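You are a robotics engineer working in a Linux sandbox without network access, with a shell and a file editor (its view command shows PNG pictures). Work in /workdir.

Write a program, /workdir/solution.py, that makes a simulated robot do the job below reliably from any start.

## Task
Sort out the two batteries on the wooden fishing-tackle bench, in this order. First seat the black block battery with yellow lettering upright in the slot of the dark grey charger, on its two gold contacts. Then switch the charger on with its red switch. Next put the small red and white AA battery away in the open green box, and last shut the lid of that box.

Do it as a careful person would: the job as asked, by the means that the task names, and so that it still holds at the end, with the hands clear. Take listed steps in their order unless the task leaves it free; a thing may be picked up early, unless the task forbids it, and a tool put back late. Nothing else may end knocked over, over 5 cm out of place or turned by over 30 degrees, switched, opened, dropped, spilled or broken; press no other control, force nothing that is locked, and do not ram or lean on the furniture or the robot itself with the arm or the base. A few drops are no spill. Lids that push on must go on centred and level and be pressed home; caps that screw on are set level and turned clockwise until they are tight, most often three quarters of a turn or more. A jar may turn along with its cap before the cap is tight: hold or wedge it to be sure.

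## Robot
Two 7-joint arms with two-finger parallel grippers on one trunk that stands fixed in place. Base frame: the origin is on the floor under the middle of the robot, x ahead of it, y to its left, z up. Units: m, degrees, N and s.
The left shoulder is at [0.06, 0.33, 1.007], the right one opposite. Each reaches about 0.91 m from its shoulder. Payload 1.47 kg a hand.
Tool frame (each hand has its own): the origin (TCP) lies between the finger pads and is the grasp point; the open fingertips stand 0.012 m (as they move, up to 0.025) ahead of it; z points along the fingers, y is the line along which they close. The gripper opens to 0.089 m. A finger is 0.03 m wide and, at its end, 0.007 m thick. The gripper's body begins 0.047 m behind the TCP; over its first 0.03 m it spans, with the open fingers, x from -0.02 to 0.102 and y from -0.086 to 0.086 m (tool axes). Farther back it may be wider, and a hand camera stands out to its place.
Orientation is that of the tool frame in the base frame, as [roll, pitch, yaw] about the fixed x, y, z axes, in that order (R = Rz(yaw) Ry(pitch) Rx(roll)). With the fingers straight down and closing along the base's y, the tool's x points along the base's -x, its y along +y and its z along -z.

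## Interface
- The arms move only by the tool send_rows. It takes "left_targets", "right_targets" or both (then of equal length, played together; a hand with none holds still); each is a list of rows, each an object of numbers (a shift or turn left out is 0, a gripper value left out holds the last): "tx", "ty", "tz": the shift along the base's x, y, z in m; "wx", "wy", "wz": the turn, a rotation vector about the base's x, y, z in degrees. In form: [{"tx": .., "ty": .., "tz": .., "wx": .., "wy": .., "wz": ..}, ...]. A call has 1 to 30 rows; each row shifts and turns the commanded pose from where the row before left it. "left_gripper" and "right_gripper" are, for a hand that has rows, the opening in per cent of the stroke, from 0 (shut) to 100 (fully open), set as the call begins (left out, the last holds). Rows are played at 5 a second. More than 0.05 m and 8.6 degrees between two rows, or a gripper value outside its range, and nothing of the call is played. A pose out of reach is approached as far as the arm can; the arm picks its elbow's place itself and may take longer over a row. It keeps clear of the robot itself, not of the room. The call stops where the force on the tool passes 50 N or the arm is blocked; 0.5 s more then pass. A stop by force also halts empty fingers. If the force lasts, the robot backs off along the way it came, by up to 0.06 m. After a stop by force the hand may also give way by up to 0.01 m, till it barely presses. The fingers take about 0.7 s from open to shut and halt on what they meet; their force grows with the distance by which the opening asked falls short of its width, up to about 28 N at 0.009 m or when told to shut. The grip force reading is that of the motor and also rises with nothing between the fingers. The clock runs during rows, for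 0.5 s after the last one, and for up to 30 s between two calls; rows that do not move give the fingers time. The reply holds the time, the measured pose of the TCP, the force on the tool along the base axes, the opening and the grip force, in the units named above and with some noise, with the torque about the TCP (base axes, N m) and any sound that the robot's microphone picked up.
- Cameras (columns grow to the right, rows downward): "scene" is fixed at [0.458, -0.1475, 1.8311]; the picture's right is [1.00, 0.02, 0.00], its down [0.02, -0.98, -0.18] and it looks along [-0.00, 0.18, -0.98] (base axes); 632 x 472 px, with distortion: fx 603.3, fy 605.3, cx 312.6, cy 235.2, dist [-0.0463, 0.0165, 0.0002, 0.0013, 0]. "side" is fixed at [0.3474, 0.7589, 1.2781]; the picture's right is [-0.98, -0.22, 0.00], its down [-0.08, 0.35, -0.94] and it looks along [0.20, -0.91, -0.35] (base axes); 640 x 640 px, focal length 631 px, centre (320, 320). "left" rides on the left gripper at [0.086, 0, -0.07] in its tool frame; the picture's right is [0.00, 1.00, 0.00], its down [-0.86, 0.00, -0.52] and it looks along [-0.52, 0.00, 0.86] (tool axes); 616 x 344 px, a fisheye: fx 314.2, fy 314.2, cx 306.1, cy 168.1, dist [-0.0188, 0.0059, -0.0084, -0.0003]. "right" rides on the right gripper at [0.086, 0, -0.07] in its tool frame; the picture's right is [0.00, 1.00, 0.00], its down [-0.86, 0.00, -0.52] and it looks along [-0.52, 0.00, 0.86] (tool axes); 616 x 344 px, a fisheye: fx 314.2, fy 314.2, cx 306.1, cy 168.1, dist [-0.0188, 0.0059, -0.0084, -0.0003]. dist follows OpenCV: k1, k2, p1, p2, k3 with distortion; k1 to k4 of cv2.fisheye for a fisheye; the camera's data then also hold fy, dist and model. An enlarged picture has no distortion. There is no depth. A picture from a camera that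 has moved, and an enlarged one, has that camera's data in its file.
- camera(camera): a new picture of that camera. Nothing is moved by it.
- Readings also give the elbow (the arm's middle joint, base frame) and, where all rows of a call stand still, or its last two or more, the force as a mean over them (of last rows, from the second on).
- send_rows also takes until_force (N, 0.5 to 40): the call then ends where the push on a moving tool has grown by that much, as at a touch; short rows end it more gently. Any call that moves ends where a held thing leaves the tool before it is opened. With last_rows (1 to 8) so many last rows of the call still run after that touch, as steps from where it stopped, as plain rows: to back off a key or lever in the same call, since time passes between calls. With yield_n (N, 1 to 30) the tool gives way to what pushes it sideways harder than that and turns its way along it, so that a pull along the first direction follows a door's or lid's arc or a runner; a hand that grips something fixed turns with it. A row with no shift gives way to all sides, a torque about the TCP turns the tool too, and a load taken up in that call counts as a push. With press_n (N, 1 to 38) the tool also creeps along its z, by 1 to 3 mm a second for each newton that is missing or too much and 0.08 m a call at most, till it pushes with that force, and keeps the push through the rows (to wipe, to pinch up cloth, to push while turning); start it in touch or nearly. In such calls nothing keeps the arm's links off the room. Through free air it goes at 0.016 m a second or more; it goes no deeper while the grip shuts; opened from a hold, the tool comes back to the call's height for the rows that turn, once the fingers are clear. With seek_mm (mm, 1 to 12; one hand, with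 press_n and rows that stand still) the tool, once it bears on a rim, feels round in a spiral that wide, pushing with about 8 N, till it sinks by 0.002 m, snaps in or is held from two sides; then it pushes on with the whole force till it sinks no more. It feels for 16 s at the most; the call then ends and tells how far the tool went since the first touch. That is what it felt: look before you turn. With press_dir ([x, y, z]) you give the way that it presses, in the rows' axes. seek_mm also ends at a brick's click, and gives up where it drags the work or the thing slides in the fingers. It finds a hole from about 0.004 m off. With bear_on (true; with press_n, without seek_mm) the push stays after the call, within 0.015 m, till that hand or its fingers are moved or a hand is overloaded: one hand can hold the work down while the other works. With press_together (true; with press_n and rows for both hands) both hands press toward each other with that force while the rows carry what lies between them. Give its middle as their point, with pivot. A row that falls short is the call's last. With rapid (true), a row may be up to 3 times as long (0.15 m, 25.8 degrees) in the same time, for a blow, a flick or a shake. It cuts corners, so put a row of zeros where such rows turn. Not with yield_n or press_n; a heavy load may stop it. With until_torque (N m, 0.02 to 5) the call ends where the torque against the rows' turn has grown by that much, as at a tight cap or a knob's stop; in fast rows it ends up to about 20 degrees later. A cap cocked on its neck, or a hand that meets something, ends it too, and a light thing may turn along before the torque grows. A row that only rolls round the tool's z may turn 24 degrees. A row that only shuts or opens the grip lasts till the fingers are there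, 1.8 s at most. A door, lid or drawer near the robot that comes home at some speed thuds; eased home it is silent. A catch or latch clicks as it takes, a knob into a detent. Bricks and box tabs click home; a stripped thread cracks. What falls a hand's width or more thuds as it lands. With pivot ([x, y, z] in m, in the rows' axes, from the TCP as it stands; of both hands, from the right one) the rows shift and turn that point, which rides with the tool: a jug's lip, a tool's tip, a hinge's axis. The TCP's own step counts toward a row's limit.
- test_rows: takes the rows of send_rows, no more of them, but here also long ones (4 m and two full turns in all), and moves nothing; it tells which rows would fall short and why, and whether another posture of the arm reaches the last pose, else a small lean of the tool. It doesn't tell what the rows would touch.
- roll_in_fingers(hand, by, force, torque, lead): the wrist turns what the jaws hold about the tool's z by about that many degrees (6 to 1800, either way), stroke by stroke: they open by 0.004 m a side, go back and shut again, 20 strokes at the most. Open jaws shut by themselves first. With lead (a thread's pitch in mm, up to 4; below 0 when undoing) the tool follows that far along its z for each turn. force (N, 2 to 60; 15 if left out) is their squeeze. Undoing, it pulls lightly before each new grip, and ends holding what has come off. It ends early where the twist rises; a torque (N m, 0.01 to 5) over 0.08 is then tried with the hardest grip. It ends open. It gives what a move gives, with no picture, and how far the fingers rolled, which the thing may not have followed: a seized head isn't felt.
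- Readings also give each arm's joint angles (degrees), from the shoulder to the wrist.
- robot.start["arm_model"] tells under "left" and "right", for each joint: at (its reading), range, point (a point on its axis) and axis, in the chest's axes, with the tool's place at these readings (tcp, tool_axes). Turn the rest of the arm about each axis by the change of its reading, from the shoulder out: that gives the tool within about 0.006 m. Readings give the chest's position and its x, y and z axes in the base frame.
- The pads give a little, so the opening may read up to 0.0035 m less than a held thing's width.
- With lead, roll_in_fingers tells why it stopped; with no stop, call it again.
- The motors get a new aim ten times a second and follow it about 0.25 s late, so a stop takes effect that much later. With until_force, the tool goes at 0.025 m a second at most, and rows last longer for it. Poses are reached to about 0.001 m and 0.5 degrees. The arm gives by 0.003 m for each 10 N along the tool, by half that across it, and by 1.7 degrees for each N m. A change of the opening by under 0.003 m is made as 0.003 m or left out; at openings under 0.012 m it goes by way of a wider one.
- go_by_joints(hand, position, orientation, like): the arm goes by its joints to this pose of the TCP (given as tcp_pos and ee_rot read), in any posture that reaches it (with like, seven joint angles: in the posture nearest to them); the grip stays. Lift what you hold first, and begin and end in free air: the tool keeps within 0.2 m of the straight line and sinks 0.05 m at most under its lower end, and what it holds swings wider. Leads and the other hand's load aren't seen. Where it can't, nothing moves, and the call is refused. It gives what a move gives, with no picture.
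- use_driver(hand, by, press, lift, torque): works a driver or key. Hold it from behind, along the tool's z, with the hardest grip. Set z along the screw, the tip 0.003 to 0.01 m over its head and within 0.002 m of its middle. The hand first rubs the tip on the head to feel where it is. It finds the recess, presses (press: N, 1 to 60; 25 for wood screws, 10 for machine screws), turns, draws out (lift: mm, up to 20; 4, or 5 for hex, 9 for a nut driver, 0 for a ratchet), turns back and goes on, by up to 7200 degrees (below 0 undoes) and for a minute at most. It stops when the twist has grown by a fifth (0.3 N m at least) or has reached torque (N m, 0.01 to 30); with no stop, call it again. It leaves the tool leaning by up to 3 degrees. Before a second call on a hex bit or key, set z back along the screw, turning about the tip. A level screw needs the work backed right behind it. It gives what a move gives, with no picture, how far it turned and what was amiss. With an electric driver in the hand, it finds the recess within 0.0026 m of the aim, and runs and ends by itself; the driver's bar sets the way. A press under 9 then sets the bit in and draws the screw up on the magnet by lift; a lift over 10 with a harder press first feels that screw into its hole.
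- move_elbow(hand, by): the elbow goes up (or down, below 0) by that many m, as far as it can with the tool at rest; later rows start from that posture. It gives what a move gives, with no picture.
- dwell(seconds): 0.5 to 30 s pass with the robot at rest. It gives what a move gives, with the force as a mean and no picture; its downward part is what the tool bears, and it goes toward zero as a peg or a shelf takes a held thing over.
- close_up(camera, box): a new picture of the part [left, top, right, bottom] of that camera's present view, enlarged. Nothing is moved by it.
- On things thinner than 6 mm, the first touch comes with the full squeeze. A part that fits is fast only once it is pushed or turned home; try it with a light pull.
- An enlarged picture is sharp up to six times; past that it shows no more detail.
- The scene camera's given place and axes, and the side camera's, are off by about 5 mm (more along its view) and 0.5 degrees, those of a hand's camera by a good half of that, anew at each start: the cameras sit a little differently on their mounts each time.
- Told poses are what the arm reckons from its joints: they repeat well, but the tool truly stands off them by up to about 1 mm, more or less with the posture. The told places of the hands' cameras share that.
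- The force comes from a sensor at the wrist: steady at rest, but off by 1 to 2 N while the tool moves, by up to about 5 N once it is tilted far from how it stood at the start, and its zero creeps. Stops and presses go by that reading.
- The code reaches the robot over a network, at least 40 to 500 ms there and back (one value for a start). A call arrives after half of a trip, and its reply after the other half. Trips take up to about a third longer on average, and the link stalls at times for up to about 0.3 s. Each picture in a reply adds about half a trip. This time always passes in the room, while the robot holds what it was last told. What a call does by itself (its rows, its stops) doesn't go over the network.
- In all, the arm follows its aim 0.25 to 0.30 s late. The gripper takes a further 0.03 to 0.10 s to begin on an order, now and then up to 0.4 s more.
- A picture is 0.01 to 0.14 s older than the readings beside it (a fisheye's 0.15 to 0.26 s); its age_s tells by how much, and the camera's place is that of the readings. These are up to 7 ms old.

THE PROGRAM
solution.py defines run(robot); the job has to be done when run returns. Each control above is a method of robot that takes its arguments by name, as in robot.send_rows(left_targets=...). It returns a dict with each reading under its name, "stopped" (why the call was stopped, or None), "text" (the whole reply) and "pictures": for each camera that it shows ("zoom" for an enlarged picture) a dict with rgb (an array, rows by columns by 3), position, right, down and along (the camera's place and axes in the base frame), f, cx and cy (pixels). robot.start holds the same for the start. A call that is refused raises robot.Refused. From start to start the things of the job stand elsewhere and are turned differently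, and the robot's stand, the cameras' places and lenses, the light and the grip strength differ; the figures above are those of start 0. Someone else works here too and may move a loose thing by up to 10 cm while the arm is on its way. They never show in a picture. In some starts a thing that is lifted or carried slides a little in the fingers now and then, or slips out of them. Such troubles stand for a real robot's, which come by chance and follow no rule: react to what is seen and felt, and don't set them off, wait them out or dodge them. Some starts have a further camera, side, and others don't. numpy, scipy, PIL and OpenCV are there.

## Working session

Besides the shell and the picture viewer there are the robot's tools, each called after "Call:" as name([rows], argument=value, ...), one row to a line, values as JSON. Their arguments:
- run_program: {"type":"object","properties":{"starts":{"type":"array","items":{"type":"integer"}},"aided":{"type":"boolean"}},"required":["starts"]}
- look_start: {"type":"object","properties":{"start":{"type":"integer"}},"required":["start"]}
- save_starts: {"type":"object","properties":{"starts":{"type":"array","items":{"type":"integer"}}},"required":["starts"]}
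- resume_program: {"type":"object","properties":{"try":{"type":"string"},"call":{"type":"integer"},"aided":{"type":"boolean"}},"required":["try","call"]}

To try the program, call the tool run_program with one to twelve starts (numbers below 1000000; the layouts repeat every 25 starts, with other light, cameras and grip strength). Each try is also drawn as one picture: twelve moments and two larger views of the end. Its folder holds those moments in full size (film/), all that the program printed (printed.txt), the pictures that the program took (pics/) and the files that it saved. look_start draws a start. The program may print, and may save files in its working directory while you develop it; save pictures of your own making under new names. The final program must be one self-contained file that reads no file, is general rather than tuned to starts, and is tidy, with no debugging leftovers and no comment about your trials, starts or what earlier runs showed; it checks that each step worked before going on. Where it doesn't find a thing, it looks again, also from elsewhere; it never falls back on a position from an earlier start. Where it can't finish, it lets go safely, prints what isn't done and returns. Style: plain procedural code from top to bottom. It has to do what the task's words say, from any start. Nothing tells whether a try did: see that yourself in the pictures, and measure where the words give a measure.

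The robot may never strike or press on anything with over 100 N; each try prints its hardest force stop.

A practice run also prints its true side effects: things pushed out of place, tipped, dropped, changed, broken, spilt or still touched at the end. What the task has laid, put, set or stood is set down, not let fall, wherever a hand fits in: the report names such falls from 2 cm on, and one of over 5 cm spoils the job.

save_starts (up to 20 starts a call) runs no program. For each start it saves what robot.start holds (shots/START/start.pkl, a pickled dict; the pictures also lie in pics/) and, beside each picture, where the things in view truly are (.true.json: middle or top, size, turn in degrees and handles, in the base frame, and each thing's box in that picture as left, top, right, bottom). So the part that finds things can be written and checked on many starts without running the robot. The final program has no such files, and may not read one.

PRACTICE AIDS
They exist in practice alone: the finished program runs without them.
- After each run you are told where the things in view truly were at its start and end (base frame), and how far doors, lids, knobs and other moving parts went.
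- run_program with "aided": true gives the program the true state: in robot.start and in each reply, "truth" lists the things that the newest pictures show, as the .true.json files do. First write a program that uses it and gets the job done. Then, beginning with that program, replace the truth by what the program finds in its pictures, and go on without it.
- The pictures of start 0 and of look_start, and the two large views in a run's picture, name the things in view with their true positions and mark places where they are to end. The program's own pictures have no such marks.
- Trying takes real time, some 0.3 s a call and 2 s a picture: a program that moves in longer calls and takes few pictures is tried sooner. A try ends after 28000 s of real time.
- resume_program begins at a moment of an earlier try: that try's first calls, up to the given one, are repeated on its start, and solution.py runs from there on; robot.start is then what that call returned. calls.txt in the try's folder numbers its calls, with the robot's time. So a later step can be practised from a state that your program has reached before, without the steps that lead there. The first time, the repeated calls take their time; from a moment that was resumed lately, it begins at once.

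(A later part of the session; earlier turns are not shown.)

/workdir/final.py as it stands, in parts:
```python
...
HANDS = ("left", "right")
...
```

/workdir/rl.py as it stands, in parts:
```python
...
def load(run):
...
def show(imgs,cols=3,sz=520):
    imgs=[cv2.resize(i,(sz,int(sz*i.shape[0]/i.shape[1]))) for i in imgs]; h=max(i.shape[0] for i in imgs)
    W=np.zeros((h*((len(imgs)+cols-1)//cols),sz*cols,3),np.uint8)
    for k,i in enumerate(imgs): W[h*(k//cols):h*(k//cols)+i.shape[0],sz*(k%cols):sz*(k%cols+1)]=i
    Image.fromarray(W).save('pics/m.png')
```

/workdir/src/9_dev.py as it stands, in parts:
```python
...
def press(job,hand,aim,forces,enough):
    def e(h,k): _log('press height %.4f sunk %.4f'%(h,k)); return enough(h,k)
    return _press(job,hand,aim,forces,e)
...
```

Call:
run_program(starts=[100,101,102,103,104,105,106,107,108,109,110,111], aided=true)

```text
start 100: the program ran to its end; ended at 257 s after 107 calls; force stops 0; side effects: none; picture: runs/012_start100/film.png
truly, at the start (base frame, m): sounder battery middle [0.626, 0.155, 0.825], turned -50.0 degrees; battery charger bay top [0.77, 0.15, 0.832], turned -90.0 degrees; battery charger switch middle [0.708, 0.115, 0.835], turned to -10.0 degrees (shut -10.0, open 10.0); aa battery middle [0.473, 0.119, 0.807], turned 138.0 degrees; lure box middle [0.516, -0.158, 0.825], turned 14.0 degrees; lure box lid middle [0.498, -0.089, 0.92], turned to 100.0 degrees (shut 0.0, open 100.0); oil lantern middle [0.64, -0.38, 0.977], turned -90.0 degrees; oil lantern globe middle [0.638, -0.38, 0.929], slid to -0.0 (shut 0.0, open 0.04); oil lantern wick dial middle [0.571, -0.38, 0.832], turned to 0.0 degrees (shut 0.0, open 90.0); spoon lure middle [0.495, 0.297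, 0.811], turned -90.0 degrees
truly, at the end (base frame, m): sounder battery middle [0.77, 0.149, 0.857], turned -90.0 degrees; battery charger bay top [0.77, 0.15, 0.832], turned -90.0 degrees; battery charger switch middle [0.708, 0.115, 0.835], turned to 10.0 degrees (shut -10.0, open 10.0); aa battery middle [0.516, -0.175, 0.815], turned 104.0 degrees; lure box middle [0.516, -0.158, 0.825], turned 14.0 degrees; lure box lid middle [0.516, -0.159, 0.857], turned to -0.0 degrees (shut 0.0, open 100.0); spoon lure middle [0.499, 0.346, 0.811], turned -77.0 degrees; wobbler lure middle [0.513, 0.395, 0.816], turned -86.0 degrees; wobbler lure middle [0.503, 0.437, 0.816], turned -79.0 degrees; spoon lure middle [0.495, 0.297, 0.811], turned -90.0 degrees; lure tray middle [0.51, 0.38, 0.812], turned -90.0 degrees; wobbler lure middle [0.504, 0.475, 0.816], turned -85.0 degrees; oil lantern middle [0.64, -0.38, 0.977], turned -90.0 degrees; oil lantern globe middle [0.638, -0.38, 0.929], slid to -0.0 (shut 0.0, open 0.04); oil lantern wick dial middle [0.571, -0.38, 0.832], turned to 0.0 degrees (shut 0.0, open 90.0)
truly, parts that move: battery charger switch turns from -10 (shut) to 10 (open) degrees: -10 at the start, -10 to 10 on the way, 10 at the end; lure box lid turns from 0 (shut) to 100 (open) degrees: 100 at the start, -0 to 100 on the way, -0 at the end; oil lantern globe slides from 0 (shut) to 40 (open) mm: -0 at the start, -0 to -0 on the way, -0 at the end; oil lantern wick dial turns from 0 (shut) to 90 (open) degrees: 0 at the start, 0 to 0 on the way, 0 at the end; dynamo lamp crank turns from 0 (shut) to 360 (open) degrees: 0 at the start, 0 to 0 on the way, 0 at the end; dynamo lamp switch turns from -10 (shut) to 10 (open) degrees: -10 at the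 start, -10 to -10 on the way, -10 at the end; kitchen scale tare button slides from 0 (shut) to 2 (open) mm: -0 at the start, -0 to -0 on the way, -0 at the end
All done.
cpu 27

start 101: the program ran to its end; ended at 267 s after 105 calls; force stops 0; side effects: none; picture: runs/012_start101/film.png
truly, at the start (base frame, m): sounder battery middle [0.714, 0.026, 0.825], turned -87.0 degrees; battery charger bay top [0.77, 0.15, 0.832], turned -90.0 degrees; battery charger switch middle [0.708, 0.115, 0.835], turned to -10.0 degrees (shut -10.0, open 10.0); aa battery middle [0.47, 0.061, 0.807], turned -31.0 degrees; lure box middle [0.492, -0.133, 0.825], turned 42.0 degrees; lure box lid middle [0.444, -0.08, 0.92], turned to 100.0 degrees (shut 0.0, open 100.0); spoon lure middle [0.495, 0.297, 0.811], turned -90.0 degrees; spoon lure middle [0.499, 0.346, 0.811], turned -77.0 degrees; oil lantern middle [0.64, -0.38, 0.977], turned -90.0 degrees; oil lantern globe middle [0.638, -0.38, 0.929], slid to -0.0 (shut 0.0, open 0.04); wobbler lure middle [0.513, 0.395, 0.816], turned -86.0 degrees; lure tray middle [0.51, 0.38, 0.812], turned -90.0 degrees; oil lantern wick dial middle [0.571, -0.38, 0.832], turned to 0.0 degrees (shut 0.0, open 90.0); wobbler lure middle [0.503, 0.437, 0.816], turned -79.0 degrees
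truly, at the end (base frame, m): sounder battery middle [0.772, 0.151, 0.857], turned -89.0 degrees; battery charger bay top [0.77, 0.15, 0.832], turned -90.0 degrees; battery charger switch middle [0.708, 0.115, 0.835], turned to 10.0 degrees (shut -10.0, open 10.0); aa battery middle [0.509, -0.144, 0.815], turned -47.0 degrees; lure box middle [0.492, -0.133, 0.825], turned 42.0 degrees; lure box lid middle [0.493, -0.134, 0.857], turned to -0.0 degrees (shut 0.0, open 100.0); spoon lure middle [0.499, 0.346, 0.811], turned -77.0 degrees; wobbler lure middle [0.513, 0.395, 0.816], turned -86.0 degrees; wobbler lure middle [0.503, 0.437, 0.816], turned -79.0 degrees; spoon lure middle [0.495, 0.297, 0.811], turned -90.0 degrees; lure tray middle [0.51, 0.38, 0.812], turned -90.0 degrees; wobbler lure middle [0.504, 0.475, 0.816], turned -85.0 degrees; oil lantern middle [0.64, -0.38, 0.977], turned -90.0 degrees; oil lantern globe middle [0.638, -0.38, 0.929], slid to -0.0 (shut 0.0, open 0.04); oil lantern wick dial middle [0.571, -0.38, 0.832], turned to 0.0 degrees (shut 0.0, open 90.0)
truly, parts that move: battery charger switch turns from -10 (shut) to 10 (open) degrees: -10 at the start, -10 to 10 on the way, 10 at the end; lure box lid turns from 0 (shut) to 100 (open) degrees: 100 at the start, -0 to 100 on the way, -0 at the end; oil lantern globe slides from 0 (shut) to 40 (open) mm: -0 at the start, -0 to -0 on the way, -0 at the end; oil lantern wick dial turns from 0 (shut) to 90 (open) degrees: 0 at the start, 0 to 0 on the way, 0 at the end; kitchen scale tare button slides from 0 (shut) to 2 (open) mm: -0 at the start, -0 to -0 on the way, -0 at the end; dynamo lamp crank turns from 0 (shut) to 360 (open) degrees: 0 at the start, 0 to 0 on the way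, 0 at the end; dynamo lamp switch turns from -10 (shut) to 10 (open) degrees: -10 at the start, -10 to -10 on the way, -10 at the end
All done.
cpu 26

start 102: the program ran to its end; ended at 292 s after 131 calls; force stops 0; side effects: none; picture: runs/012_start102/film.png
truly, at the start (base frame, m): sounder battery middle [0.682, -0.027, 0.825], turned 24.0 degrees; battery charger bay top [0.77, 0.15, 0.832], turned -90.0 degrees; battery charger switch middle [0.708, 0.115, 0.835], turned to -10.0 degrees (shut -10.0, open 10.0); aa battery middle [0.419, 0.105, 0.807], turned -90.0 degrees; lure box middle [0.542, -0.105, 0.825], turned -6.0 degrees; lure box lid middle [0.549, -0.034, 0.92], turned to 100.0 degrees (shut 0.0, open 100.0); spoon lure middle [0.495, 0.297, 0.811], turned -90.0 degrees; spoon lure middle [0.499, 0.346, 0.811], turned -77.0 degrees; oil lantern middle [0.64, -0.38, 0.977], turned -90.0 degrees; oil lantern globe middle [0.638, -0.38, 0.929], slid to -0.0 (shut 0.0, open 0.04); lure tray middle [0.51, 0.38, 0.812], turned -90.0 degrees; wobbler lure middle [0.513, 0.395, 0.816], turned -86.0 degrees; oil lantern wick dial middle [0.571, -0.38, 0.832], turned to 0.0 degrees (shut 0.0, open 90.0); wobbler lure middle [0.503, 0.437, 0.816], turned -79.0 degrees
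truly, at the end (base frame, m): sounder battery middle [0.771, 0.15, 0.857], turned -90.0 degrees; battery charger bay top [0.77, 0.15, 0.832], turned -90.0 degrees; battery charger switch middle [0.708, 0.115, 0.835], turned to 10.0 degrees (shut -10.0, open 10.0); aa battery middle [0.533, -0.124, 0.815], turned -96.0 degrees; lure box middle [0.542, -0.104, 0.825], turned -6.0 degrees; lure box lid middle [0.542, -0.105, 0.857], turned to -0.0 degrees (shut 0.0, open 100.0); spoon lure middle [0.499, 0.346, 0.811], turned -77.0 degrees; wobbler lure middle [0.513, 0.395, 0.816], turned -86.0 degrees; wobbler lure middle [0.503, 0.437, 0.816], turned -79.0 degrees; spoon lure middle [0.495, 0.297, 0.811], turned -90.0 degrees; lure tray middle [0.51, 0.38, 0.812], turned -90.0 degrees; wobbler lure middle [0.504, 0.475, 0.816], turned -85.0 degrees; oil lantern middle [0.64, -0.38, 0.977], turned -90.0 degrees; oil lantern globe middle [0.638, -0.38, 0.929], slid to -0.0 (shut 0.0, open 0.04); oil lantern wick dial middle [0.571, -0.38, 0.832], turned to 0.0 degrees (shut 0.0, open 90.0)
truly, parts that move: battery charger switch turns from -10 (shut) to 10 (open) degrees: -10 at the start, -10 to 10 on the way, 10 at the end; lure box lid turns from 0 (shut) to 100 (open) degrees: 100 at the start, -0 to 100 on the way, -0 at the end; oil lantern globe slides from 0 (shut) to 40 (open) mm: -0 at the start, -0 to -0 on the way, -0 at the end; oil lantern wick dial turns from 0 (shut) to 90 (open) degrees: 0 at the start, 0 to 0 on the way, 0 at the end; kitchen scale tare button slides from 0 (shut) to 2 (open) mm: -0 at the start, -0 to -0 on the way, -0 at the end; tackle bench sixth drawer slides from 0 (shut) to 394 (open) mm: 0 at the start, 0 to 0 on the way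, 0 at the end; tackle bench seventh drawer slides from 0 (shut) to 394 (open) mm: 0 at the start, 0 to 0 on the way, 0 at the end; dynamo lamp crank turns from 0 (shut) to 360 (open) degrees: 0 at the start, 0 to 0 on the way, 0 at the end
All done.
cpu 43

start 103: the program ran to its end; ended at 244 s after 106 calls; force stops 0; side effects: none; picture: runs/012_start103/film.png
truly, at the start (base frame, m): sounder battery middle [0.568, 0.013, 0.825], turned -83.0 degrees; battery charger bay top [0.77, 0.15, 0.832], turned -90.0 degrees; battery charger switch middle [0.708, 0.115, 0.835], turned to -10.0 degrees (shut -10.0, open 10.0); aa battery middle [0.403, 0.245, 0.807], turned -177.0 degrees; lure box middle [0.504, -0.196, 0.825], turned 11.0 degrees; lure box lid middle [0.49, -0.126, 0.92], turned to 100.0 degrees (shut 0.0, open 100.0); oil lantern middle [0.64, -0.38, 0.977], turned -90.0 degrees; oil lantern globe middle [0.638, -0.38, 0.929], slid to -0.0 (shut 0.0, open 0.04); oil lantern wick dial middle [0.571, -0.38, 0.832], turned to 0.0 degrees (shut 0.0, open 90.0); spoon lure middle [0.495, 0.297, 0.811], turned -90.0 degrees
truly, at the end (base frame, m): sounder battery middle [0.772, 0.15, 0.857], turned -90.0 degrees; battery charger bay top [0.77, 0.15, 0.832], turned -90.0 degrees; battery charger switch middle [0.708, 0.115, 0.835], turned to 10.0 degrees (shut -10.0, open 10.0); aa battery middle [0.501, -0.211, 0.815], turned 101.0 degrees; lure box middle [0.504, -0.195, 0.825], turned 11.0 degrees; lure box lid middle [0.504, -0.196, 0.857], turned to -0.0 degrees (shut 0.0, open 100.0); spoon lure middle [0.499, 0.346, 0.811], turned -77.0 degrees; wobbler lure middle [0.513, 0.395, 0.816], turned -86.0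 degrees; wobbler lure middle [0.503, 0.437, 0.816], turned -79.0 degrees; spoon lure middle [0.495, 0.297, 0.811], turned -90.0 degrees; lure tray middle [0.51, 0.38, 0.812], turned -90.0 degrees; wobbler lure middle [0.504, 0.475, 0.816], turned -85.0 degrees; oil lantern middle [0.64, -0.38, 0.977], turned -90.0 degrees; oil lantern globe middle [0.638, -0.38, 0.929], slid to -0.0 (shut 0.0, open 0.04); oil lantern wick dial middle [0.571, -0.38, 0.832], turned to 0.0 degrees (shut 0.0, open 90.0)
truly, parts that move: battery charger switch turns from -10 (shut) to 10 (open) degrees: -10 at the start, -10 to 10 on the way, 10 at the end; lure box lid turns from 0 (shut) to 100 (open) degrees: 100 at the start, -0 to 100 on the way, -0 at the end; oil lantern globe slides from 0 (shut) to 40 (open) mm: -0 at the start, -0 to -0 on the way, -0 at the end; oil lantern wick dial turns from 0 (shut) to 90 (open) degrees: 0 at the start, 0 to 0 on the way, 0 at the end; kitchen scale tare button slides from 0 (shut) to 2 (open) mm: -0 at the start, -0 to -0 on the way, -0 at the end; dynamo lamp crank turns from 0 (shut) to 360 (open) degrees: 0 at the start, 0 to 0 on the way, 0 at the end; dynamo lamp switch turns from -10 (shut) to 10 (open) degrees: -10 at the start, -10 to -10 on the way, -10 at the end
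All done.
cpu 27

start 104: the program ran to its end; ended at 241 s after 110 calls; force stops 0; side effects: none; picture: runs/012_start104/film.png
truly, at the start (base frame, m): sounder battery middle [0.692, 0.021, 0.825], turned -19.0 degrees; battery charger bay top [0.77, 0.15, 0.832], turned -90.0 degrees; battery charger switch middle [0.708, 0.115, 0.835], turned to -10.0 degrees (shut -10.0, open 10.0); aa battery middle [0.402, 0.106, 0.807], turned -105.0 degrees; lure box middle [0.542, -0.139, 0.825], turned 20.0 degrees; lure box lid middle [0.517, -0.072, 0.92], turned to 100.0 degrees (shut 0.0, open 100.0); spoon lure middle [0.495, 0.297, 0.811], turned -90.0 degrees; spoon lure middle [0.499, 0.346, 0.811], turned -77.0 degrees; wobbler lure middle [0.513, 0.395, 0.816], turned -86.0 degrees; lure tray middle [0.51, 0.38, 0.812], turned -90.0 degrees; wobbler lure middle [0.503, 0.437, 0.816], turned -79.0 degrees; wobbler lure middle [0.504, 0.475, 0.816], turned -85.0 degrees; oil lantern middle [0.64, -0.38, 0.977], turned -90.0 degrees; oil lantern globe middle [0.638, -0.38, 0.929], slid to -0.0 (shut 0.0, open 0.04); battery charger middle [0.745, 0.15, 0.824], turned -90.0 degrees
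truly, at the end (base frame, m): sounder battery middle [0.771, 0.149, 0.857], turned 89.0 degrees; battery charger bay top [0.77, 0.15, 0.832], turned -90.0 degrees; battery charger switch middle [0.708, 0.115, 0.835], turned to 10.0 degrees (shut -10.0, open 10.0); aa battery middle [0.539, -0.156, 0.815], turned 111.0 degrees; lure box middle [0.542, -0.138, 0.825], turned 20.0 degrees; lure box lid middle [0.542, -0.139, 0.857], turned to -0.0 degrees (shut 0.0, open 100.0); spoon lure middle [0.499, 0.346, 0.811], turned -77.0 degrees; wobbler lure middle [0.513, 0.395, 0.816], turned -86.0 degrees; wobbler lure middle [0.503, 0.437, 0.816], turned -79.0 degrees; spoon lure middle [0.495, 0.297, 0.811], turned -90.0 degrees; lure tray middle [0.51, 0.38, 0.812], turned -90.0 degrees; wobbler lure middle [0.504, 0.475, 0.816], turned -85.0 degrees; oil lantern middle [0.64, -0.38, 0.977], turned -90.0 degrees; oil lantern globe middle [0.638, -0.38, 0.929], slid to -0.0 (shut 0.0, open 0.04); oil lantern wick dial middle [0.571, -0.38, 0.832], turned to 0.0 degrees (shut 0.0, open 90.0)
truly, parts that move: battery charger switch turns from -10 (shut) to 10 (open) degrees: -10 at the start, -10 to 10 on the way, 10 at the end; lure box lid turns from 0 (shut) to 100 (open) degrees: 100 at the start, -0 to 100 on the way, -0 at the end; oil lantern globe slides from 0 (shut) to 40 (open) mm: -0 at the start, -0 to -0 on the way, -0 at the end; oil lantern wick dial turns from 0 (shut) to 90 (open) degrees: 0 at the start, 0 to 0 on the way, 0 at the end; kitchen scale tare button slides from 0 (shut) to 2 (open) mm: -0 at the start, -0 to -0 on the way, -0 at the end; tackle bench sixth drawer slides from 0 (shut) to 394 (open) mm: 0 at the start, 0 to 0 on the way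, 0 at the end; dynamo lamp crank turns from 0 (shut) to 360 (open) degrees: 0 at the start, 0 to 0 on the way, 0 at the end; dynamo lamp switch turns from -10 (shut) to 10 (open) degrees: -10 at the start, -10 to -10 on the way, -10 at the end
All done.
cpu 28

start 105: the program ran to its end; ended at 278 s after 108 calls; force stops 0; side effects: none; picture: runs/012_start105/film.png
truly, at the start (base frame, m): sounder battery middle [0.674, 0.053, 0.825], turned 7.0 degrees; battery charger bay top [0.82, 0.2, 0.832], turned -90.0 degrees; battery charger switch middle [0.758, 0.165, 0.835], turned to -10.0 degrees (shut -10.0, open 10.0); aa battery middle [0.55, 0.262, 0.807], turned 144.0 degrees; lure box middle [0.558, -0.118, 0.825], turned 8.0 degrees; lure box lid middle [0.548, -0.047, 0.92], turned to 100.0 degrees (shut 0.0, open 100.0); spoon lure middle [0.545, 0.347, 0.811], turned -90.0 degrees; spoon lure middle [0.549, 0.396, 0.811], turned -77.0 degrees; lure tray middle [0.56, 0.43, 0.812], turned -90.0 degrees; wobbler lure middle [0.563, 0.445, 0.816], turned -86.0 degrees; wobbler lure middle [0.553, 0.487, 0.816], turned -79.0 degrees; wobbler lure middle [0.554, 0.525, 0.816], turned -85.0 degrees; oil lantern middle [0.69, -0.33, 0.977], turned -90.0 degrees; oil lantern globe middle [0.688, -0.33, 0.929], slid to -0.0 (shut 0.0, open 0.04)
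truly, at the end (base frame, m): sounder battery middle [0.822, 0.201, 0.857], turned 90.0 degrees; battery charger bay top [0.82, 0.2, 0.832], turned -90.0 degrees; battery charger switch middle [0.758, 0.165, 0.835], turned to 10.0 degrees (shut -10.0, open 10.0); aa battery middle [0.565, -0.133, 0.815], turned 97.0 degrees; lure box middle [0.558, -0.117, 0.825], turned 8.0 degrees; lure box lid middle [0.558, -0.119, 0.857], turned to -0.0 degrees (shut 0.0, open 100.0); spoon lure middle [0.545, 0.347, 0.811], turned -90.0 degrees; spoon lure middle [0.549, 0.396, 0.811], turned -77.0 degrees; wobbler lure middle [0.563, 0.445, 0.816], turned -86.0 degrees; wobbler lure middle [0.553, 0.487, 0.816], turned -79.0 degrees; lure tray middle [0.56, 0.43, 0.812], turned -90.0 degrees
truly, parts that move: battery charger switch turns from -10 (shut) to 10 (open) degrees: -10 at the start, -10 to 10 on the way, 10 at the end; lure box lid turns from 0 (shut) to 100 (open) degrees: 100 at the start, -0 to 100 on the way, -0 at the end; oil lantern globe slides from 0 (shut) to 40 (open) mm: -0 at the start, -0 to -0 on the way, -0 at the end; oil lantern wick dial turns from 0 (shut) to 90 (open) degrees: 0 at the start, 0 to 0 on the way, 0 at the end; kitchen scale tare button slides from 0 (shut) to 2 (open) mm: -0 at the start, -0 to -0 on the way, -0 at the end; tackle bench sixth drawer slides from 0 (shut) to 394 (open) mm: 0 at the start, 0 to 0 on the way, 0 at the end; tackle bench seventh drawer slides from 0 (shut) to 394 (open) mm: 0 at the start, 0 to 0 on the way, 0 at the end; dynamo lamp crank turns from 0 (shut) to 360 (open) degrees: 0 at the start, 0 to 0 on the way, 0 at the end
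All done.
cpu 26

start 106: the program ran to its end; ended at 229 s after 106 calls; force stops 0; side effects: none; picture: runs/012_start106/film.png
truly, at the start (base frame, m): sounder battery middle [0.617, 0.166, 0.825], turned -176.0 degrees; battery charger bay top [0.77, 0.15, 0.832], turned -90.0 degrees; battery charger switch middle [0.708, 0.115, 0.835], turned to -10.0 degrees (shut -10.0, open 10.0); aa battery middle [0.487, 0.125, 0.807], turned 121.0 degrees; lure box middle [0.445, -0.066, 0.825], turned -173.0 degrees; lure box lid middle [0.454, -0.137, 0.92], turned to 100.0 degrees (shut 0.0, open 100.0); spoon lure middle [0.495, 0.297, 0.811], turned -90.0 degrees; spoon lure middle [0.499, 0.346, 0.811], turned -77.0 degrees; wobbler lure middle [0.513, 0.395, 0.816], turned -86.0 degrees; lure tray middle [0.51, 0.38, 0.812], turned -90.0 degrees; wobbler lure middle [0.503, 0.437, 0.816], turned -79.0 degrees; oil lantern middle [0.64, -0.38, 0.977], turned -90.0 degrees; oil lantern globe middle [0.638, -0.38, 0.929], slid to -0.0 (shut 0.0, open 0.04); wobbler lure middle [0.504, 0.475, 0.816], turned -85.0 degrees; oil lantern wick dial middle [0.571, -0.38, 0.832], turned to 0.0 degrees (shut 0.0, open 90.0)
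truly, at the end (base frame, m): sounder battery middle [0.771, 0.15, 0.857], turned -90.0 degrees; battery charger bay top [0.77, 0.15, 0.832], turned -90.0 degrees; battery charger switch middle [0.708, 0.115, 0.835], turned to 10.0 degrees (shut -10.0, open 10.0); aa battery middle [0.447, -0.046, 0.815], turned 97.0 degrees; lure box middle [0.445, -0.066, 0.825], turned -173.0 degrees; lure box lid middle [0.445, -0.065, 0.857], turned to -0.0 degrees (shut 0.0, open 100.0); spoon lure middle [0.499, 0.346, 0.811], turned -77.0 degrees; wobbler lure middle [0.513, 0.395, 0.816], turned -86.0 degrees; wobbler lure middle [0.503, 0.437, 0.816], turned -79.0 degrees; spoon lure middle [0.495, 0.297, 0.811], turned -90.0 degrees; lure tray middle [0.51, 0.38, 0.812], turned -90.0 degrees; wobbler lure middle [0.504, 0.475, 0.816], turned -85.0 degrees; oil lantern middle [0.64, -0.38, 0.977], turned -90.0 degrees; oil lantern globe middle [0.638, -0.38, 0.929], slid to -0.0 (shut 0.0, open 0.04); oil lantern wick dial middle [0.571, -0.38, 0.832], turned to 0.0 degrees (shut 0.0, open 90.0)
truly, parts that move: battery charger switch turns from -10 (shut) to 10 (open) degrees: -10 at the start, -10 to 10 on the way, 10 at the end; lure box lid turns from 0 (shut) to 100 (open) degrees: 100 at the start, -0 to 100 on the way, -0 at the end; oil lantern globe slides from 0 (shut) to 40 (open) mm: -0 at the start, -0 to -0 on the way, -0 at the end; oil lantern wick dial turns from 0 (shut) to 90 (open) degrees: 0 at the start, 0 to 0 on the way, 0 at the end; tackle bench sixth drawer slides from 0 (shut) to 394 (open) mm: 0 at the start, 0 to 0 on the way, 0 at the end; dynamo lamp crank turns from 0 (shut) to 360 (open) degrees: 0 at the start, 0 to 0 on the way, 0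 at the end; dynamo lamp switch turns from -10 (shut) to 10 (open) degrees: -10 at the start, -10 to -10 on the way, -10 at the end; kitchen scale tare button slides from 0 (shut) to 2 (open) mm: -0 at the start, -0 to -0 on the way, -0 at the end
All done.
cpu 29

start 107: the program ran to its end; ended at 240 s after 108 calls; force stops 0; side effects: none; picture: runs/012_start107/film.png
truly, at the start (base frame, m): sounder battery middle [0.566, 0.071, 0.825], turned 57.0 degrees; battery charger bay top [0.77, 0.15, 0.832], turned -90.0 degrees; battery charger switch middle [0.708, 0.115, 0.835], turned to -10.0 degrees (shut -10.0, open 10.0); aa battery middle [0.646, 0.297, 0.807], turned 64.0 degrees; lure box middle [0.488, -0.137, 0.825], turned -134.0 degrees; lure box lid middle [0.54, -0.187, 0.92], turned to 100.0 degrees (shut 0.0, open 100.0); spoon lure middle [0.495, 0.297, 0.811], turned -90.0 degrees; oil lantern middle [0.64, -0.38, 0.977], turned -90.0 degrees; oil lantern globe middle [0.638, -0.38, 0.929], slid to -0.0 (shut 0.0, open 0.04); spoon lure middle [0.499, 0.346, 0.811], turned -77.0 degrees; oil lantern wick dial middle [0.571, -0.38, 0.832], turned to 0.0 degrees (shut 0.0, open 90.0)
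truly, at the end (base frame, m): sounder battery middle [0.771, 0.151, 0.857], turned 90.0 degrees; battery charger bay top [0.77, 0.15, 0.832], turned -90.0 degrees; battery charger switch middle [0.708, 0.115, 0.835], turned to 10.0 degrees (shut -10.0, open 10.0); aa battery middle [0.469, -0.127, 0.815], turned 152.0 degrees; lure box middle [0.488, -0.137, 0.825], turned -134.0 degrees; lure box lid middle [0.488, -0.137, 0.857], turned to -0.0 degrees (shut 0.0, open 100.0); spoon lure middle [0.499, 0.346, 0.811], turned -77.0 degrees; wobbler lure middle [0.513, 0.395, 0.816], turned -86.0 degrees; wobbler lure middle [0.503, 0.437, 0.816], turned -79.0 degrees; spoon lure middle [0.495, 0.297, 0.811], turned -90.0 degrees; lure tray middle [0.51, 0.38, 0.812], turned -90.0 degrees; wobbler lure middle [0.504, 0.475, 0.816], turned -85.0 degrees; oil lantern middle [0.64, -0.38, 0.977], turned -90.0 degrees; oil lantern globe middle [0.638, -0.38, 0.929], slid to -0.0 (shut 0.0, open 0.04); oil lantern wick dial middle [0.571, -0.38, 0.832], turned to 0.0 degrees (shut 0.0, open 90.0)
truly, parts that move: battery charger switch turns from -10 (shut) to 10 (open) degrees: -10 at the start, -10 to 10 on the way, 10 at the end; lure box lid turns from 0 (shut) to 100 (open) degrees: 100 at the start, -0 to 100 on the way, -0 at the end; oil lantern globe slides from 0 (shut) to 40 (open) mm: -0 at the start, -0 to -0 on the way, -0 at the end; oil lantern wick dial turns from 0 (shut) to 90 (open) degrees: 0 at the start, 0 to 0 on the way, 0 at the end; tackle bench sixth drawer slides from 0 (shut) to 394 (open) mm: 0 at the start, 0 to 0 on the way, 0 at the end; kitchen scale tare button slides from 0 (shut) to 2 (open) mm: -0 at the start, -0 to -0 on the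 way, -0 at the end; dynamo lamp crank turns from 0 (shut) to 360 (open) degrees: 0 at the start, 0 to 0 on the way, 0 at the end; dynamo lamp switch turns from -10 (shut) to 10 (open) degrees: -10 at the start, -10 to -10 on the way, -10 at the end
All done.
cpu 27

start 108: the program ran to its end; ended at 286 s after 131 calls; force stops 0; side effects: none; picture: runs/012_start108/film.png
truly, at the start (base frame, m): sounder battery middle [0.514, -0.109, 0.825], turned -141.0 degrees; battery charger bay top [0.77, 0.15, 0.832], turned -90.0 degrees; battery charger switch middle [0.708, 0.115, 0.835], turned to -10.0 degrees (shut -10.0, open 10.0); aa battery middle [0.405, 0.182, 0.807], turned 57.0 degrees; lure box middle [0.639, -0.046, 0.825], turned -3.0 degrees; lure box lid middle [0.642, 0.026, 0.92], turned to 100.0 degrees (shut 0.0, open 100.0); spoon lure middle [0.495, 0.297, 0.811], turned -90.0 degrees; spoon lure middle [0.499, 0.346, 0.811], turned -77.0 degrees; wobbler lure middle [0.513, 0.395, 0.816], turned -86.0 degrees; lure tray middle [0.51, 0.38, 0.812], turned -90.0 degrees; wobbler lure middle [0.503, 0.437, 0.816], turned -79.0 degrees; wobbler lure middle [0.504, 0.475, 0.816], turned -85.0 degrees; oil lantern middle [0.64, -0.38, 0.977], turned -90.0 degrees
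truly, at the end (base frame, m): sounder battery middle [0.769, 0.152, 0.857], turned 90.0 degrees; battery charger bay top [0.77, 0.15, 0.832], turned -90.0 degrees; battery charger switch middle [0.708, 0.115, 0.835], turned to 10.0 degrees (shut -10.0, open 10.0); aa battery middle [0.636, -0.062, 0.815], turned -93.0 degrees; lure box middle [0.639, -0.045, 0.825], turned -3.0 degrees; lure box lid middle [0.639, -0.046, 0.857], turned to -0.0 degrees (shut 0.0, open 100.0); spoon lure middle [0.499, 0.346, 0.811], turned -77.0 degrees; wobbler lure middle [0.513, 0.395, 0.816], turned -86.0 degrees; wobbler lure middle [0.503, 0.437, 0.816], turned -79.0 degrees; spoon lure middle [0.495, 0.297, 0.811], turned -90.0 degrees; lure tray middle [0.51, 0.38, 0.812], turned -90.0 degrees; wobbler lure middle [0.504, 0.475, 0.816], turned -85.0 degrees; oil lantern middle [0.64, -0.38, 0.977], turned -90.0 degrees; oil lantern globe middle [0.638, -0.38, 0.929], slid to -0.0 (shut 0.0, open 0.04); oil lantern wick dial middle [0.571, -0.38, 0.832], turned to 0.0 degrees (shut 0.0, open 90.0)
truly, parts that move: battery charger switch turns from -10 (shut) to 10 (open) degrees: -10 at the start, -10 to 10 on the way, 10 at the end; lure box lid turns from 0 (shut) to 100 (open) degrees: 100 at the start, -0 to 100 on the way, -0 at the end; oil lantern globe slides from 0 (shut) to 40 (open) mm: -0 at the start, -0 to -0 on the way, -0 at the end; oil lantern wick dial turns from 0 (shut) to 90 (open) degrees: 0 at the start, 0 to 0 on the way, 0 at the end; kitchen scale tare button slides from 0 (shut) to 2 (open) mm: -0 at the start, -0 to -0 on the way, -0 at the end; tackle bench seventh drawer slides from 0 (shut) to 394 (open) mm: 0 at the start, 0 to 0 on the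 way, 0 at the end; tackle bench sixth drawer slides from 0 (shut) to 394 (open) mm: 0 at the start, 0 to 0 on the way, 0 at the end; tackle bench eighth drawer slides from 0 (shut) to 394 (open) mm: 0 at the start, 0 to 0 on the way, 0 at the end
All done.
cpu 36

start 109: the program ran to its end; ended at 226 s after 108 calls; force stops 0; side effects: none; picture: runs/012_start109/film.png
truly, at the start (base frame, m): sounder battery middle [0.606, 0.148, 0.825], turned 23.0 degrees; battery charger bay top [0.77, 0.15, 0.832], turned -90.0 degrees; battery charger switch middle [0.708, 0.115, 0.835], turned to -10.0 degrees (shut -10.0, open 10.0); aa battery middle [0.461, 0.19, 0.807], turned -165.0 degrees; lure box middle [0.487, -0.094, 0.825], turned 7.0 degrees; lure box lid middle [0.478, -0.023, 0.92], turned to 100.0 degrees (shut 0.0, open 100.0); spoon lure middle [0.495, 0.297, 0.811], turned -90.0 degrees; oil lantern middle [0.64, -0.38, 0.977], turned -90.0 degrees; spoon lure middle [0.499, 0.346, 0.811], turned -77.0 degrees; oil lantern globe middle [0.638, -0.38, 0.929], slid to -0.0 (shut 0.0, open 0.04); oil lantern wick dial middle [0.571, -0.38, 0.832], turned to 0.0 degrees (shut 0.0, open 90.0); lure tray middle [0.51, 0.38, 0.812], turned -90.0 degrees; wobbler lure middle [0.513, 0.395, 0.816], turned -86.0 degrees
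truly, at the end (base frame, m): sounder battery middle [0.77, 0.148, 0.857], turned 89.0 degrees; battery charger bay top [0.77, 0.15, 0.832], turned -90.0 degrees; battery charger switch middle [0.708, 0.115, 0.835], turned to 10.0 degrees (shut -10.0, open 10.0); aa battery middle [0.493, -0.111, 0.815], turned 97.0 degrees; lure box middle [0.487, -0.094, 0.825], turned 7.0 degrees; lure box lid middle [0.487, -0.095, 0.857], turned to -0.0 degrees (shut 0.0, open 100.0); spoon lure middle [0.499, 0.346, 0.811], turned -77.0 degrees; wobbler lure middle [0.513, 0.395, 0.816], turned -86.0 degrees; wobbler lure middle [0.503, 0.437, 0.816], turned -79.0 degrees; spoon lure middle [0.495, 0.297, 0.811], turned -90.0 degrees; lure tray middle [0.51, 0.38, 0.812], turned -90.0 degrees; wobbler lure middle [0.504, 0.475, 0.816], turned -85.0 degrees; oil lantern middle [0.64, -0.38, 0.977], turned -90.0 degrees; oil lantern globe middle [0.638, -0.38, 0.929], slid to -0.0 (shut 0.0, open 0.04); oil lantern wick dial middle [0.571, -0.38, 0.832], turned to 0.0 degrees (shut 0.0, open 90.0)
truly, parts that move: battery charger switch turns from -10 (shut) to 10 (open) degrees: -10 at the start, -10 to 10 on the way, 10 at the end; lure box lid turns from 0 (shut) to 100 (open) degrees: 100 at the start, -0 to 100 on the way, -0 at the end; oil lantern globe slides from 0 (shut) to 40 (open) mm: -0 at the start, -0 to -0 on the way, -0 at the end; oil lantern wick dial turns from 0 (shut) to 90 (open) degrees: 0 at the start, 0 to 0 on the way, 0 at the end; tackle bench sixth drawer slides from 0 (shut) to 394 (open) mm: 0 at the start, 0 to 0 on the way, 0 at the end; dynamo lamp crank turns from 0 (shut) to 360 (open) degrees: 0 at the start, 0 to 0 on the way, 0 at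 the end; dynamo lamp switch turns from -10 (shut) to 10 (open) degrees: -10 at the start, -10 to -10 on the way, -10 at the end; kitchen scale tare button slides from 0 (shut) to 2 (open) mm: -0 at the start, -0 to -0 on the way, -0 at the end
All done.
cpu 26

start 110: the program ran to its end; ended at 285 s after 130 calls; force stops 0; side effects: none; picture: runs/012_start110/film.png
truly, at the start (base frame, m): sounder battery middle [0.592, 0.002, 0.825], turned -119.0 degrees; battery charger bay top [0.77, 0.15, 0.832], turned -90.0 degrees; battery charger switch middle [0.708, 0.115, 0.835], turned to -10.0 degrees (shut -10.0, open 10.0); aa battery middle [0.58, 0.181, 0.807], turned -152.0 degrees; lure box middle [0.572, -0.216, 0.825], turned -7.0 degrees; lure box lid middle [0.581, -0.145, 0.92], turned to 100.0 degrees (shut 0.0, open 100.0); spoon lure middle [0.495, 0.297, 0.811], turned -90.0 degrees; spoon lure middle [0.499, 0.346, 0.811], turned -77.0 degrees; oil lantern middle [0.64, -0.38, 0.977], turned -90.0 degrees; lure tray middle [0.51, 0.38, 0.812], turned -90.0 degrees; wobbler lure middle [0.513, 0.395, 0.816], turned -86.0 degrees; oil lantern globe middle [0.638, -0.38, 0.929], slid to -0.0 (shut 0.0, open 0.04); oil lantern wick dial middle [0.571, -0.38, 0.832], turned to 0.0 degrees (shut 0.0, open 90.0); wobbler lure middle [0.503, 0.437, 0.816], turned -79.0 degrees
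truly, at the end (base frame, m): sounder battery middle [0.77, 0.148, 0.857], turned -90.0 degrees; battery charger bay top [0.77, 0.15, 0.832], turned -90.0 degrees; battery charger switch middle [0.708, 0.115, 0.835], turned to 10.0 degrees (shut -10.0, open 10.0); aa battery middle [0.564, -0.214, 0.815], turned -145.0 degrees; lure box middle [0.572, -0.216, 0.825], turned -7.0 degrees; lure box lid middle [0.572, -0.217, 0.857], turned to -0.0 degrees (shut 0.0, open 100.0); spoon lure middle [0.499, 0.346, 0.811], turned -77.0 degrees; wobbler lure middle [0.513, 0.395, 0.816], turned -86.0 degrees; wobbler lure middle [0.503, 0.437, 0.816], turned -79.0 degrees; spoon lure middle [0.495, 0.297, 0.811], turned -90.0 degrees; lure tray middle [0.51, 0.38, 0.812], turned -90.0 degrees; wobbler lure middle [0.504, 0.475, 0.816], turned -85.0 degrees; oil lantern middle [0.64, -0.38, 0.977], turned -90.0 degrees; oil lantern globe middle [0.638, -0.38, 0.929], slid to -0.0 (shut 0.0, open 0.04); oil lantern wick dial middle [0.571, -0.38, 0.832], turned to 0.0 degrees (shut 0.0, open 90.0)
truly, parts that move: battery charger switch turns from -10 (shut) to 10 (open) degrees: -10 at the start, -10 to 10 on the way, 10 at the end; lure box lid turns from 0 (shut) to 100 (open) degrees: 100 at the start, -0 to 100 on the way, -0 at the end; oil lantern globe slides from 0 (shut) to 40 (open) mm: -0 at the start, -0 to -0 on the way, -0 at the end; oil lantern wick dial turns from 0 (shut) to 90 (open) degrees: 0 at the start, 0 to 0 on the way, 0 at the end; tackle bench sixth drawer slides from 0 (shut) to 394 (open) mm: 0 at the start, 0 to 0 on the way, 0 at the end; kitchen scale tare button slides from 0 (shut) to 2 (open) mm: -0 at the start, -0 to -0 on the way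, -0 at the end; tackle bench seventh drawer slides from 0 (shut) to 394 (open) mm: 0 at the start, 0 to 0 on the way, 0 at the end; dynamo lamp crank turns from 0 (shut) to 360 (open) degrees: 0 at the start, 0 to 0 on the way, 0 at the end
seat the block battery in the charger: the left hand was held up: stopped in row 7 (left hand): the held thing
All done.
cpu 31

start 111: the program ran to its end; ended at 270 s after 106 calls; force stops 0; side effects: none; picture: runs/012_start111/film.png
truly, at the start (base frame, m): sounder battery middle [0.484, -0.142, 0.825], turned 168.0 degrees; battery charger bay top [0.77, 0.15, 0.832], turned -90.0 degrees; battery charger switch middle [0.708, 0.115, 0.835], turned to -10.0 degrees (shut -10.0, open 10.0); aa battery middle [0.544, 0.108, 0.807], turned 161.0 degrees; lure box middle [0.603, -0.046, 0.825], turned 175.0 degrees; lure box lid middle [0.597, -0.117, 0.92], turned to 100.0 degrees (shut 0.0, open 100.0); spoon lure middle [0.495, 0.297, 0.811], turned -90.0 degrees; spoon lure middle [0.499, 0.346, 0.811], turned -77.0 degrees; lure tray middle [0.51, 0.38, 0.812], turned -90.0 degrees; wobbler lure middle [0.513, 0.395, 0.816], turned -86.0 degrees; oil lantern middle [0.64, -0.38, 0.977], turned -90.0 degrees; oil lantern globe middle [0.638, -0.38, 0.929], slid to -0.0 (shut 0.0, open 0.04); wobbler lure middle [0.503, 0.437, 0.816], turned -79.0 degrees; oil lantern wick dial middle [0.571, -0.38, 0.832], turned to 0.0 degrees (shut 0.0, open 90.0); wobbler lure middle [0.504, 0.475, 0.816], turned -85.0 degrees
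truly, at the end (base frame, m): sounder battery middle [0.768, 0.15, 0.857], turned 90.0 degrees; battery charger bay top [0.77, 0.15, 0.832], turned -90.0 degrees; battery charger switch middle [0.708, 0.115, 0.835], turned to 10.0 degrees (shut -10.0, open 10.0); aa battery middle [0.601, -0.03, 0.815], turned -94.0 degrees; lure box middle [0.603, -0.047, 0.825], turned 176.0 degrees; lure box lid middle [0.603, -0.046, 0.857], turned to -0.0 degrees (shut 0.0, open 100.0); spoon lure middle [0.499, 0.346, 0.811], turned -77.0 degrees; wobbler lure middle [0.513, 0.395, 0.816], turned -86.0 degrees; wobbler lure middle [0.503, 0.437, 0.816], turned -79.0 degrees; spoon lure middle [0.495, 0.297, 0.811], turned -90.0 degrees; lure tray middle [0.51, 0.38, 0.812], turned -90.0 degrees; wobbler lure middle [0.504, 0.475, 0.816], turned -85.0 degrees; oil lantern middle [0.64, -0.38, 0.977], turned -90.0 degrees; oil lantern globe middle [0.638, -0.38, 0.929], slid to -0.0 (shut 0.0, open 0.04); oil lantern wick dial middle [0.571, -0.38, 0.832], turned to 0.0 degrees (shut 0.0, open 90.0)
truly, parts that move: battery charger switch turns from -10 (shut) to 10 (open) degrees: -10 at the start, -10 to 10 on the way, 10 at the end; lure box lid turns from 0 (shut) to 100 (open) degrees: 100 at the start, -0 to 100 on the way, -0 at the end; oil lantern globe slides from 0 (shut) to 40 (open) mm: -0 at the start, -0 to -0 on the way, -0 at the end; oil lantern wick dial turns from 0 (shut) to 90 (open) degrees: 0 at the start, 0 to 0 on the way, 0 at the end; kitchen scale tare button slides from 0 (shut) to 2 (open) mm: -0 at the start, -0 to -0 on the way, -0 at the end; tackle bench seventh drawer slides from 0 (shut) to 394 (open) mm: 0 at the start, 0 to 0 on the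 way, 0 at the end; tackle bench sixth drawer slides from 0 (shut) to 394 (open) mm: 0 at the start, 0 to 0 on the way, 0 at the end; tackle bench eighth drawer slides from 0 (shut) to 394 (open) mm: 0 at the start, 0 to 0 on the way, 0 at the end
All done.
cpu 29
```

```bash
cd /workdir; for d in runs/012_start1*; do echo "== $d"; grep -E "lower|press height|HELD|Setback|TRACKED|find|lens" $d/log.txt | cut -c1-110 | tr '\n' ';' | sed 's/press height/ph/g'; echo; done; cat runs/012_start110/log.txt | cut -c1-170 | head -50
```

```text
== runs/012_start100
[5] lens [ 0.2 -0.4  5.1] 0.99;[8] lens [ 0.2 -1.5 -2.9] 0.79;[31] lower 0.0001;[38] ph -0.0001 sunk 0.0000;[53] ph -0.0049 sunk 0.0032;[79] lower 0.0006;[102] ph 0.0023 sunk 0.0001;
== runs/012_start101
[5] lens [-3.8  3.1 -1.2] 0.98;[8] lens [-0.6  0.7  0.8] 0.74;[31] lower 0.0002;[38] ph 0.0008 sunk 0.0000;[52] ph -0.0045 sunk 0.0043;[71] HELD off [ 3.6 -2.  -0.8] tilt 1;[73] HELD off [ 2.5 -3.7 -0.7] tilt 1;[75] HELD off [ 3.4 -3.2 -0.8] tilt 2;[77] lower 0.0009;[100] ph 0.0021 sunk 0.0001;
== runs/012_start102
[5] lens [-0.4  1.1 -3.9] 0.99;[8] lens [ 0.2  0.9 -2.3] 0.89;[30] lower -0.0003;[54] lower 0.0004;[61] ph -0.0004 sunk 0.0000;[76] ph -0.0016 sunk 0.0002;[77] ph -0.0057 sunk 0.0043;[97] HELD off [-0.5 -5.6 -0. ] tilt 1;[99] HELD off [-1.1 -6.1  0.8] tilt 1;[101] HELD off [-1.3 -5.9  0.5] tilt 1;[103] lower -0.0006;[126] ph 0.0025 sunk 0.0001;
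== runs/012_start103
[5] lens [-0.1 -1.3 -2.6] 0.98;[8] lens [ 0.4 -1.1 -1.4] 0.81;[31] lower 0.0002;[38] ph 0.0013 sunk 0.0000;[52] ph -0.0037 sunk 0.0040;[78] lower 0.0013;[101] ph 0.0018 sunk 0.0001;
== runs/012_start104
[5] lens [ 1.8 -4.   1.1] 0.98;[8] lens [-0.5  3.1  2.4] 0.90;[31] lower -0.0002;[38] ph 0.0007 sunk 0.0000;[54] ph -0.0046 sunk 0.0043;[74] HELD off [ 0.4  2.7 -0.5] tilt 0;[81] lower 0.003;[105] ph 0.0008 sunk 0.0001;
== runs/012_start105
[6] lens [-3.1  1.1  4.7] 0.98;[9] lens [ 4.5 -1.4 -3.2] 0.79;[32] lower 0.0002;[39] ph 0.0006 sunk 0.0000;[54] ph -0.0044 sunk 0.0038;[73] HELD off [ 3.  -2.2  0.5] tilt 2;[76] HELD off [-0.2 -3.2  1.4] tilt 2;[78] HELD off [ 0.6 -2.9  1.6] tilt 2;[80] lower -0.001;[103] ph 0.0022 sunk 0.0001;
== runs/012_start106
[5] lens [ 0.6 -0.7  2.7] 0.97;[8] lens [ 0.5 -0.1  0.4] 0.88;[31] lower 0.0003;[38] ph 0.0002 sunk 0.0000;[53] ph -0.0046 sunk 0.0042;[74] HELD off [-0.7  3.7 -0.4] tilt 0;[76] HELD off [-0.8  2.8  0.3] tilt 0;[78] lower 0.0002;[101] ph 0.0025 sunk 0.0001;
== runs/012_start107
[5] lens [-0.7  0.9 -2.2] 0.96;[8] lens [-4.6 -1.3  8.2] 0.78;[31] lower 0.0007;[38] ph 0.0018 sunk 0.0000;[52] ph -0.0032 sunk 0.0037;[71] HELD off [ 1.7  4.4 -0.1] tilt 0;[74] HELD off [-6.   1.8  0.8] tilt 1;[76] HELD off [-4.9  2.2  0.7] tilt 1;[78] lower -0.0002;[103] ph 0.0028 sunk 0.0001;
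== runs/012_start108
[5] lens [-0.9  1.1 -0.6] 0.92;[8] lens [-1.2  1.5 -3.9] 1.00;[28] lower 0.0005;[53] lower 0.0004;[60] ph 0.0005 sunk 0.0000;[75] ph -0.0043 sunk 0.0033;[101] lower -0.0003;[125] ph 0.0020 sunk 0.0002;
== runs/012_start109
[5] lens [-4.5 -3.2  3. ] 1.00;[8] lens [-1.8  1.1  2.2] 0.86;[31] lower 0.0002;[38] ph -0.0004 sunk 0.0000;[53] ph -0.0060 sunk 0.0046;[73] HELD off [ 1.   1.2 -0.1] tilt 6;[76] HELD off [1.2 0.2 0.5] tilt 6;[78] HELD off [ 1.2 -0.5  1. ] tilt 6;[80] lower -0.0003;[103] ph 0.0017 sunk 0.0001;
== runs/012_start110
[5] lens [ 5.1 -3.3 -4.5] 0.95;[8] lens [ 1.8 -1.6 -4.3] 0.79;Setback while trying to seat the block battery in the charger: the left hand was held up: stopped in row 7 (le;[24] HELD off [  4.6  -3.2 -35.9] tilt 0;[49] lower 0.0005;[56] ph 0.0006 sunk 0.0000;[70] ph -0.0010 sunk 0.0000;[71] ph -0.0051 sunk 0.0041;[92] HELD off [-6.9 -3.4 -0.5] tilt 2;[97] HELD off [-5.5 -3.2 -1.3] tilt 1;[99] HELD off [-5.  -3.  -1.1] tilt 1;[101] lower 0.0026;[125] ph 0.0020 sunk 0.0000;
== runs/012_start111
[5] lens [ 0.5 -0.8  1.6] 1.00;[8] lens [ 1.4 -0.8 -1.8] 0.83;[29] HELD off [ 0.5 -0.4 -5.4] tilt 0;[31] lower 0.0054;[38] ph 0.0003 sunk 0.0001;[52] ph -0.0040 sunk 0.0032;[77] lower -0.0009;[101] ph 0.0012 sunk 0.0001;
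[5] lens [ 5.1 -3.3 -4.5] 0.95
[8] lens [ 1.8 -1.6 -4.3] 0.79
[14] take block left final room 0.030 w 0.07 slant 0 [  0.59   0.     0.84 -12.13 -21.86 -29.03] -> [  0.76   0.15   0.88  -0.38 -25.    -0.86] err [-0.6  0.4] -0.0
[17] look l block 0.85 err [-1.2 -0.7] -0.1 
[19] look l block 0.82 err [-1.7 -0.6] -0.2 
[21] look l block 0.78 err [-1.5 -0.3] -0.5 
[23]    l [0.5864, 0.0039, 0.88] F [0.4, 0.0, -0.1] w 0.0   SLIP in row 7  t=49.3 
Setback while trying to seat the block battery in the charger: the left hand was held up: stopped in row 7 (left hand): the held thing left the tool; the commanded pose i
[24] HELD off [  4.6  -3.2 -35.9] tilt 0
[32] take block left final room 0.030 w 0.07 slant 0 [  0.59   0.     0.84 -13.23 -21.21 -31.94] -> [  0.76   0.15   0.88  -0.47 -25.    -1.09] err [-0.7  0.5] 0.1
[35] look l block 0.86 err [-1.4 -0.4] 0.3 
[37] look l block 0.82 err [-1.7 -0.8] 0.3 
[39] look l block 0.79 err [-2.  -0.4] 0.1 
[42] lifted t=82.0 21.0
[44] look l charger 0.94 err [-2.  -1.5] -0.2 
[49]    l [0.7648, 0.1482, 0.8766] F [0.0, -0.4, -1.9] w 0.07   TOUCH t=95.9 
[49] lower 0.0005
[52] look l charger 0.89 err [-0.4 -1.3] -0.1 
[55]    l [0.7719, 0.1482, 0.9105] F [0.0, -0.3, 0.4] w 0.0   TOUCH t=108.5 
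[56]    l [0.772, 0.1481, 0.9105] F [-0.3, -0.1, 0.8] w 0.0   TOUCH t=110.7 
[56] press height 0.0006 sunk 0.0000
[65] look l charger 0.90 err [-1.6 -1.6] -0.2 
[69]    l [0.7103, 0.1132, 0.8644] F [0.1, -0.2, 0.2] w 0.0   TOUCH t=142.8 
[70]    l [0.7108, 0.113, 0.8644] F [-0.6, -0.3, 1.3] w 0.0   TOUCH t=144.6 
[70] press height -0.0010 sunk 0.0000
[71]    l [0.7115, 0.1132, 0.8603] F [-1.9, 0.4, 9.1] w 0.0  click  t=148.1 
[71] press height -0.0051 sunk 0.0041
[77] look l charger 0.89 err [-1.5 -1.5] -0.3 
[82] take cell right final room 0.012 w 0.0142 slant 0 [  0.57   0.18   0.83   4.71  -8.82 208.08] -> [   0.57   -0.22    0.84    6.     -8.   -143.14] err [-1.3  0.5] 0.
[86] look r cell 0.86 err [4.5 1.6] -0.3 
[88] look r cell 0.79 err [6.1 3.5] 2.1 
[92] HELD off [-6.9 -3.4 -0.5] tilt 2
[92] lifted t=192.0 20.6
[97] HELD off [-5.5 -3.2 -1.3] tilt 1
[97] look r box 0.74 err [0.1 1.4] -2.2 lid 100
[99] HELD off [-5.  -3.  -1.1] tilt 1
[101]    r [0.5692, -0.2172, 0.8398] F [-0.2, -0.5, 0.5] w 0.0139   TOUCH t=218.3 
[101] lower 0.0026
[104] look r box 0.74 err [0.2 1.8] -2.2 lid 100
[105] look r cell 0.78 err [ 3.8 -0.2] -5.3 
[114] look r box 0.80 err [3.7 2. ] -0.8 lid 100
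[116]    r [0.5359, -0.2393, 0.9042] F [-0.1, -0.4, -0.1] w 0.05  thud  t=255.4 
[120] look r box 0.69 err [1.1 0.4] -0.5 lid 0
[124]    r [0.5381, -0.1984, 0.8851] F [0.0, -0.1, 0.9] w 0.0   TOUCH t=273.5 
[125]    r [0.5381, -0.1984, 0.8851] F [0.0, -0.2, 1.4] w 0.0   TOUCH t=275.3 
[125] press height 0.0020 sunk 0.0000
All done.
cpu 31
```

```bash
cd /workdir; cat > tb.py <<'E'
exec(open('rl.py').read())
ims=[]
for r in ['012_start100','012_start103','012_start107','012_start109']:
    L=load('runs/'+r)
    k=[n for n,d in L.items() if d['cam'] in HANDS and 'dist' not in d['pic']][:3]
    ims+=[L[n]['pic']['rgb'] for n in k]
show(ims,cols=4,sz=380)
E
python tb.py; python - <<'E'
import pickle,glob
d=pickle.load(open(sorted(glob.glob('/workdir/runs/012_start100/p0*.pkl'))[3],'rb'))
for t in d['truth']:
    if 'batter' in t['name']: print(t)
E
```

```text
{'name': 'sounder battery', 'centre': [0.626, 0.155, 0.825], 'size': [0.07, 0.045, 0.05], 'yaw': -50.0, 'tilt': 0, 'foot_top_z': [0.8, 0.85]}
{'name': 'battery charger bay', 'top': [0.77, 0.15, 0.832], 'size': [0.078, 0.053], 'yaw': -90.0}
{'name': 'battery charger switch', 'centre': [0.708, 0.115, 0.835], 'handles': [[0.716, 0.115, 0.84]], 'moves': 'turns', 'axis': [0.0, 1.0, 0.0], 'pivot': [0.708, 0.115, 0.835], 'now': -10.0, 'shut_open': [-10.0, 10.0]}
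{'name': 'aa battery', 'centre': [0.473, 0.119, 0.807], 'size': [0.05, 0.014, 0.015], 'yaw': 138.0, 'tilt': 0, 'foot_top_z': [0.8, 0.814]}
```

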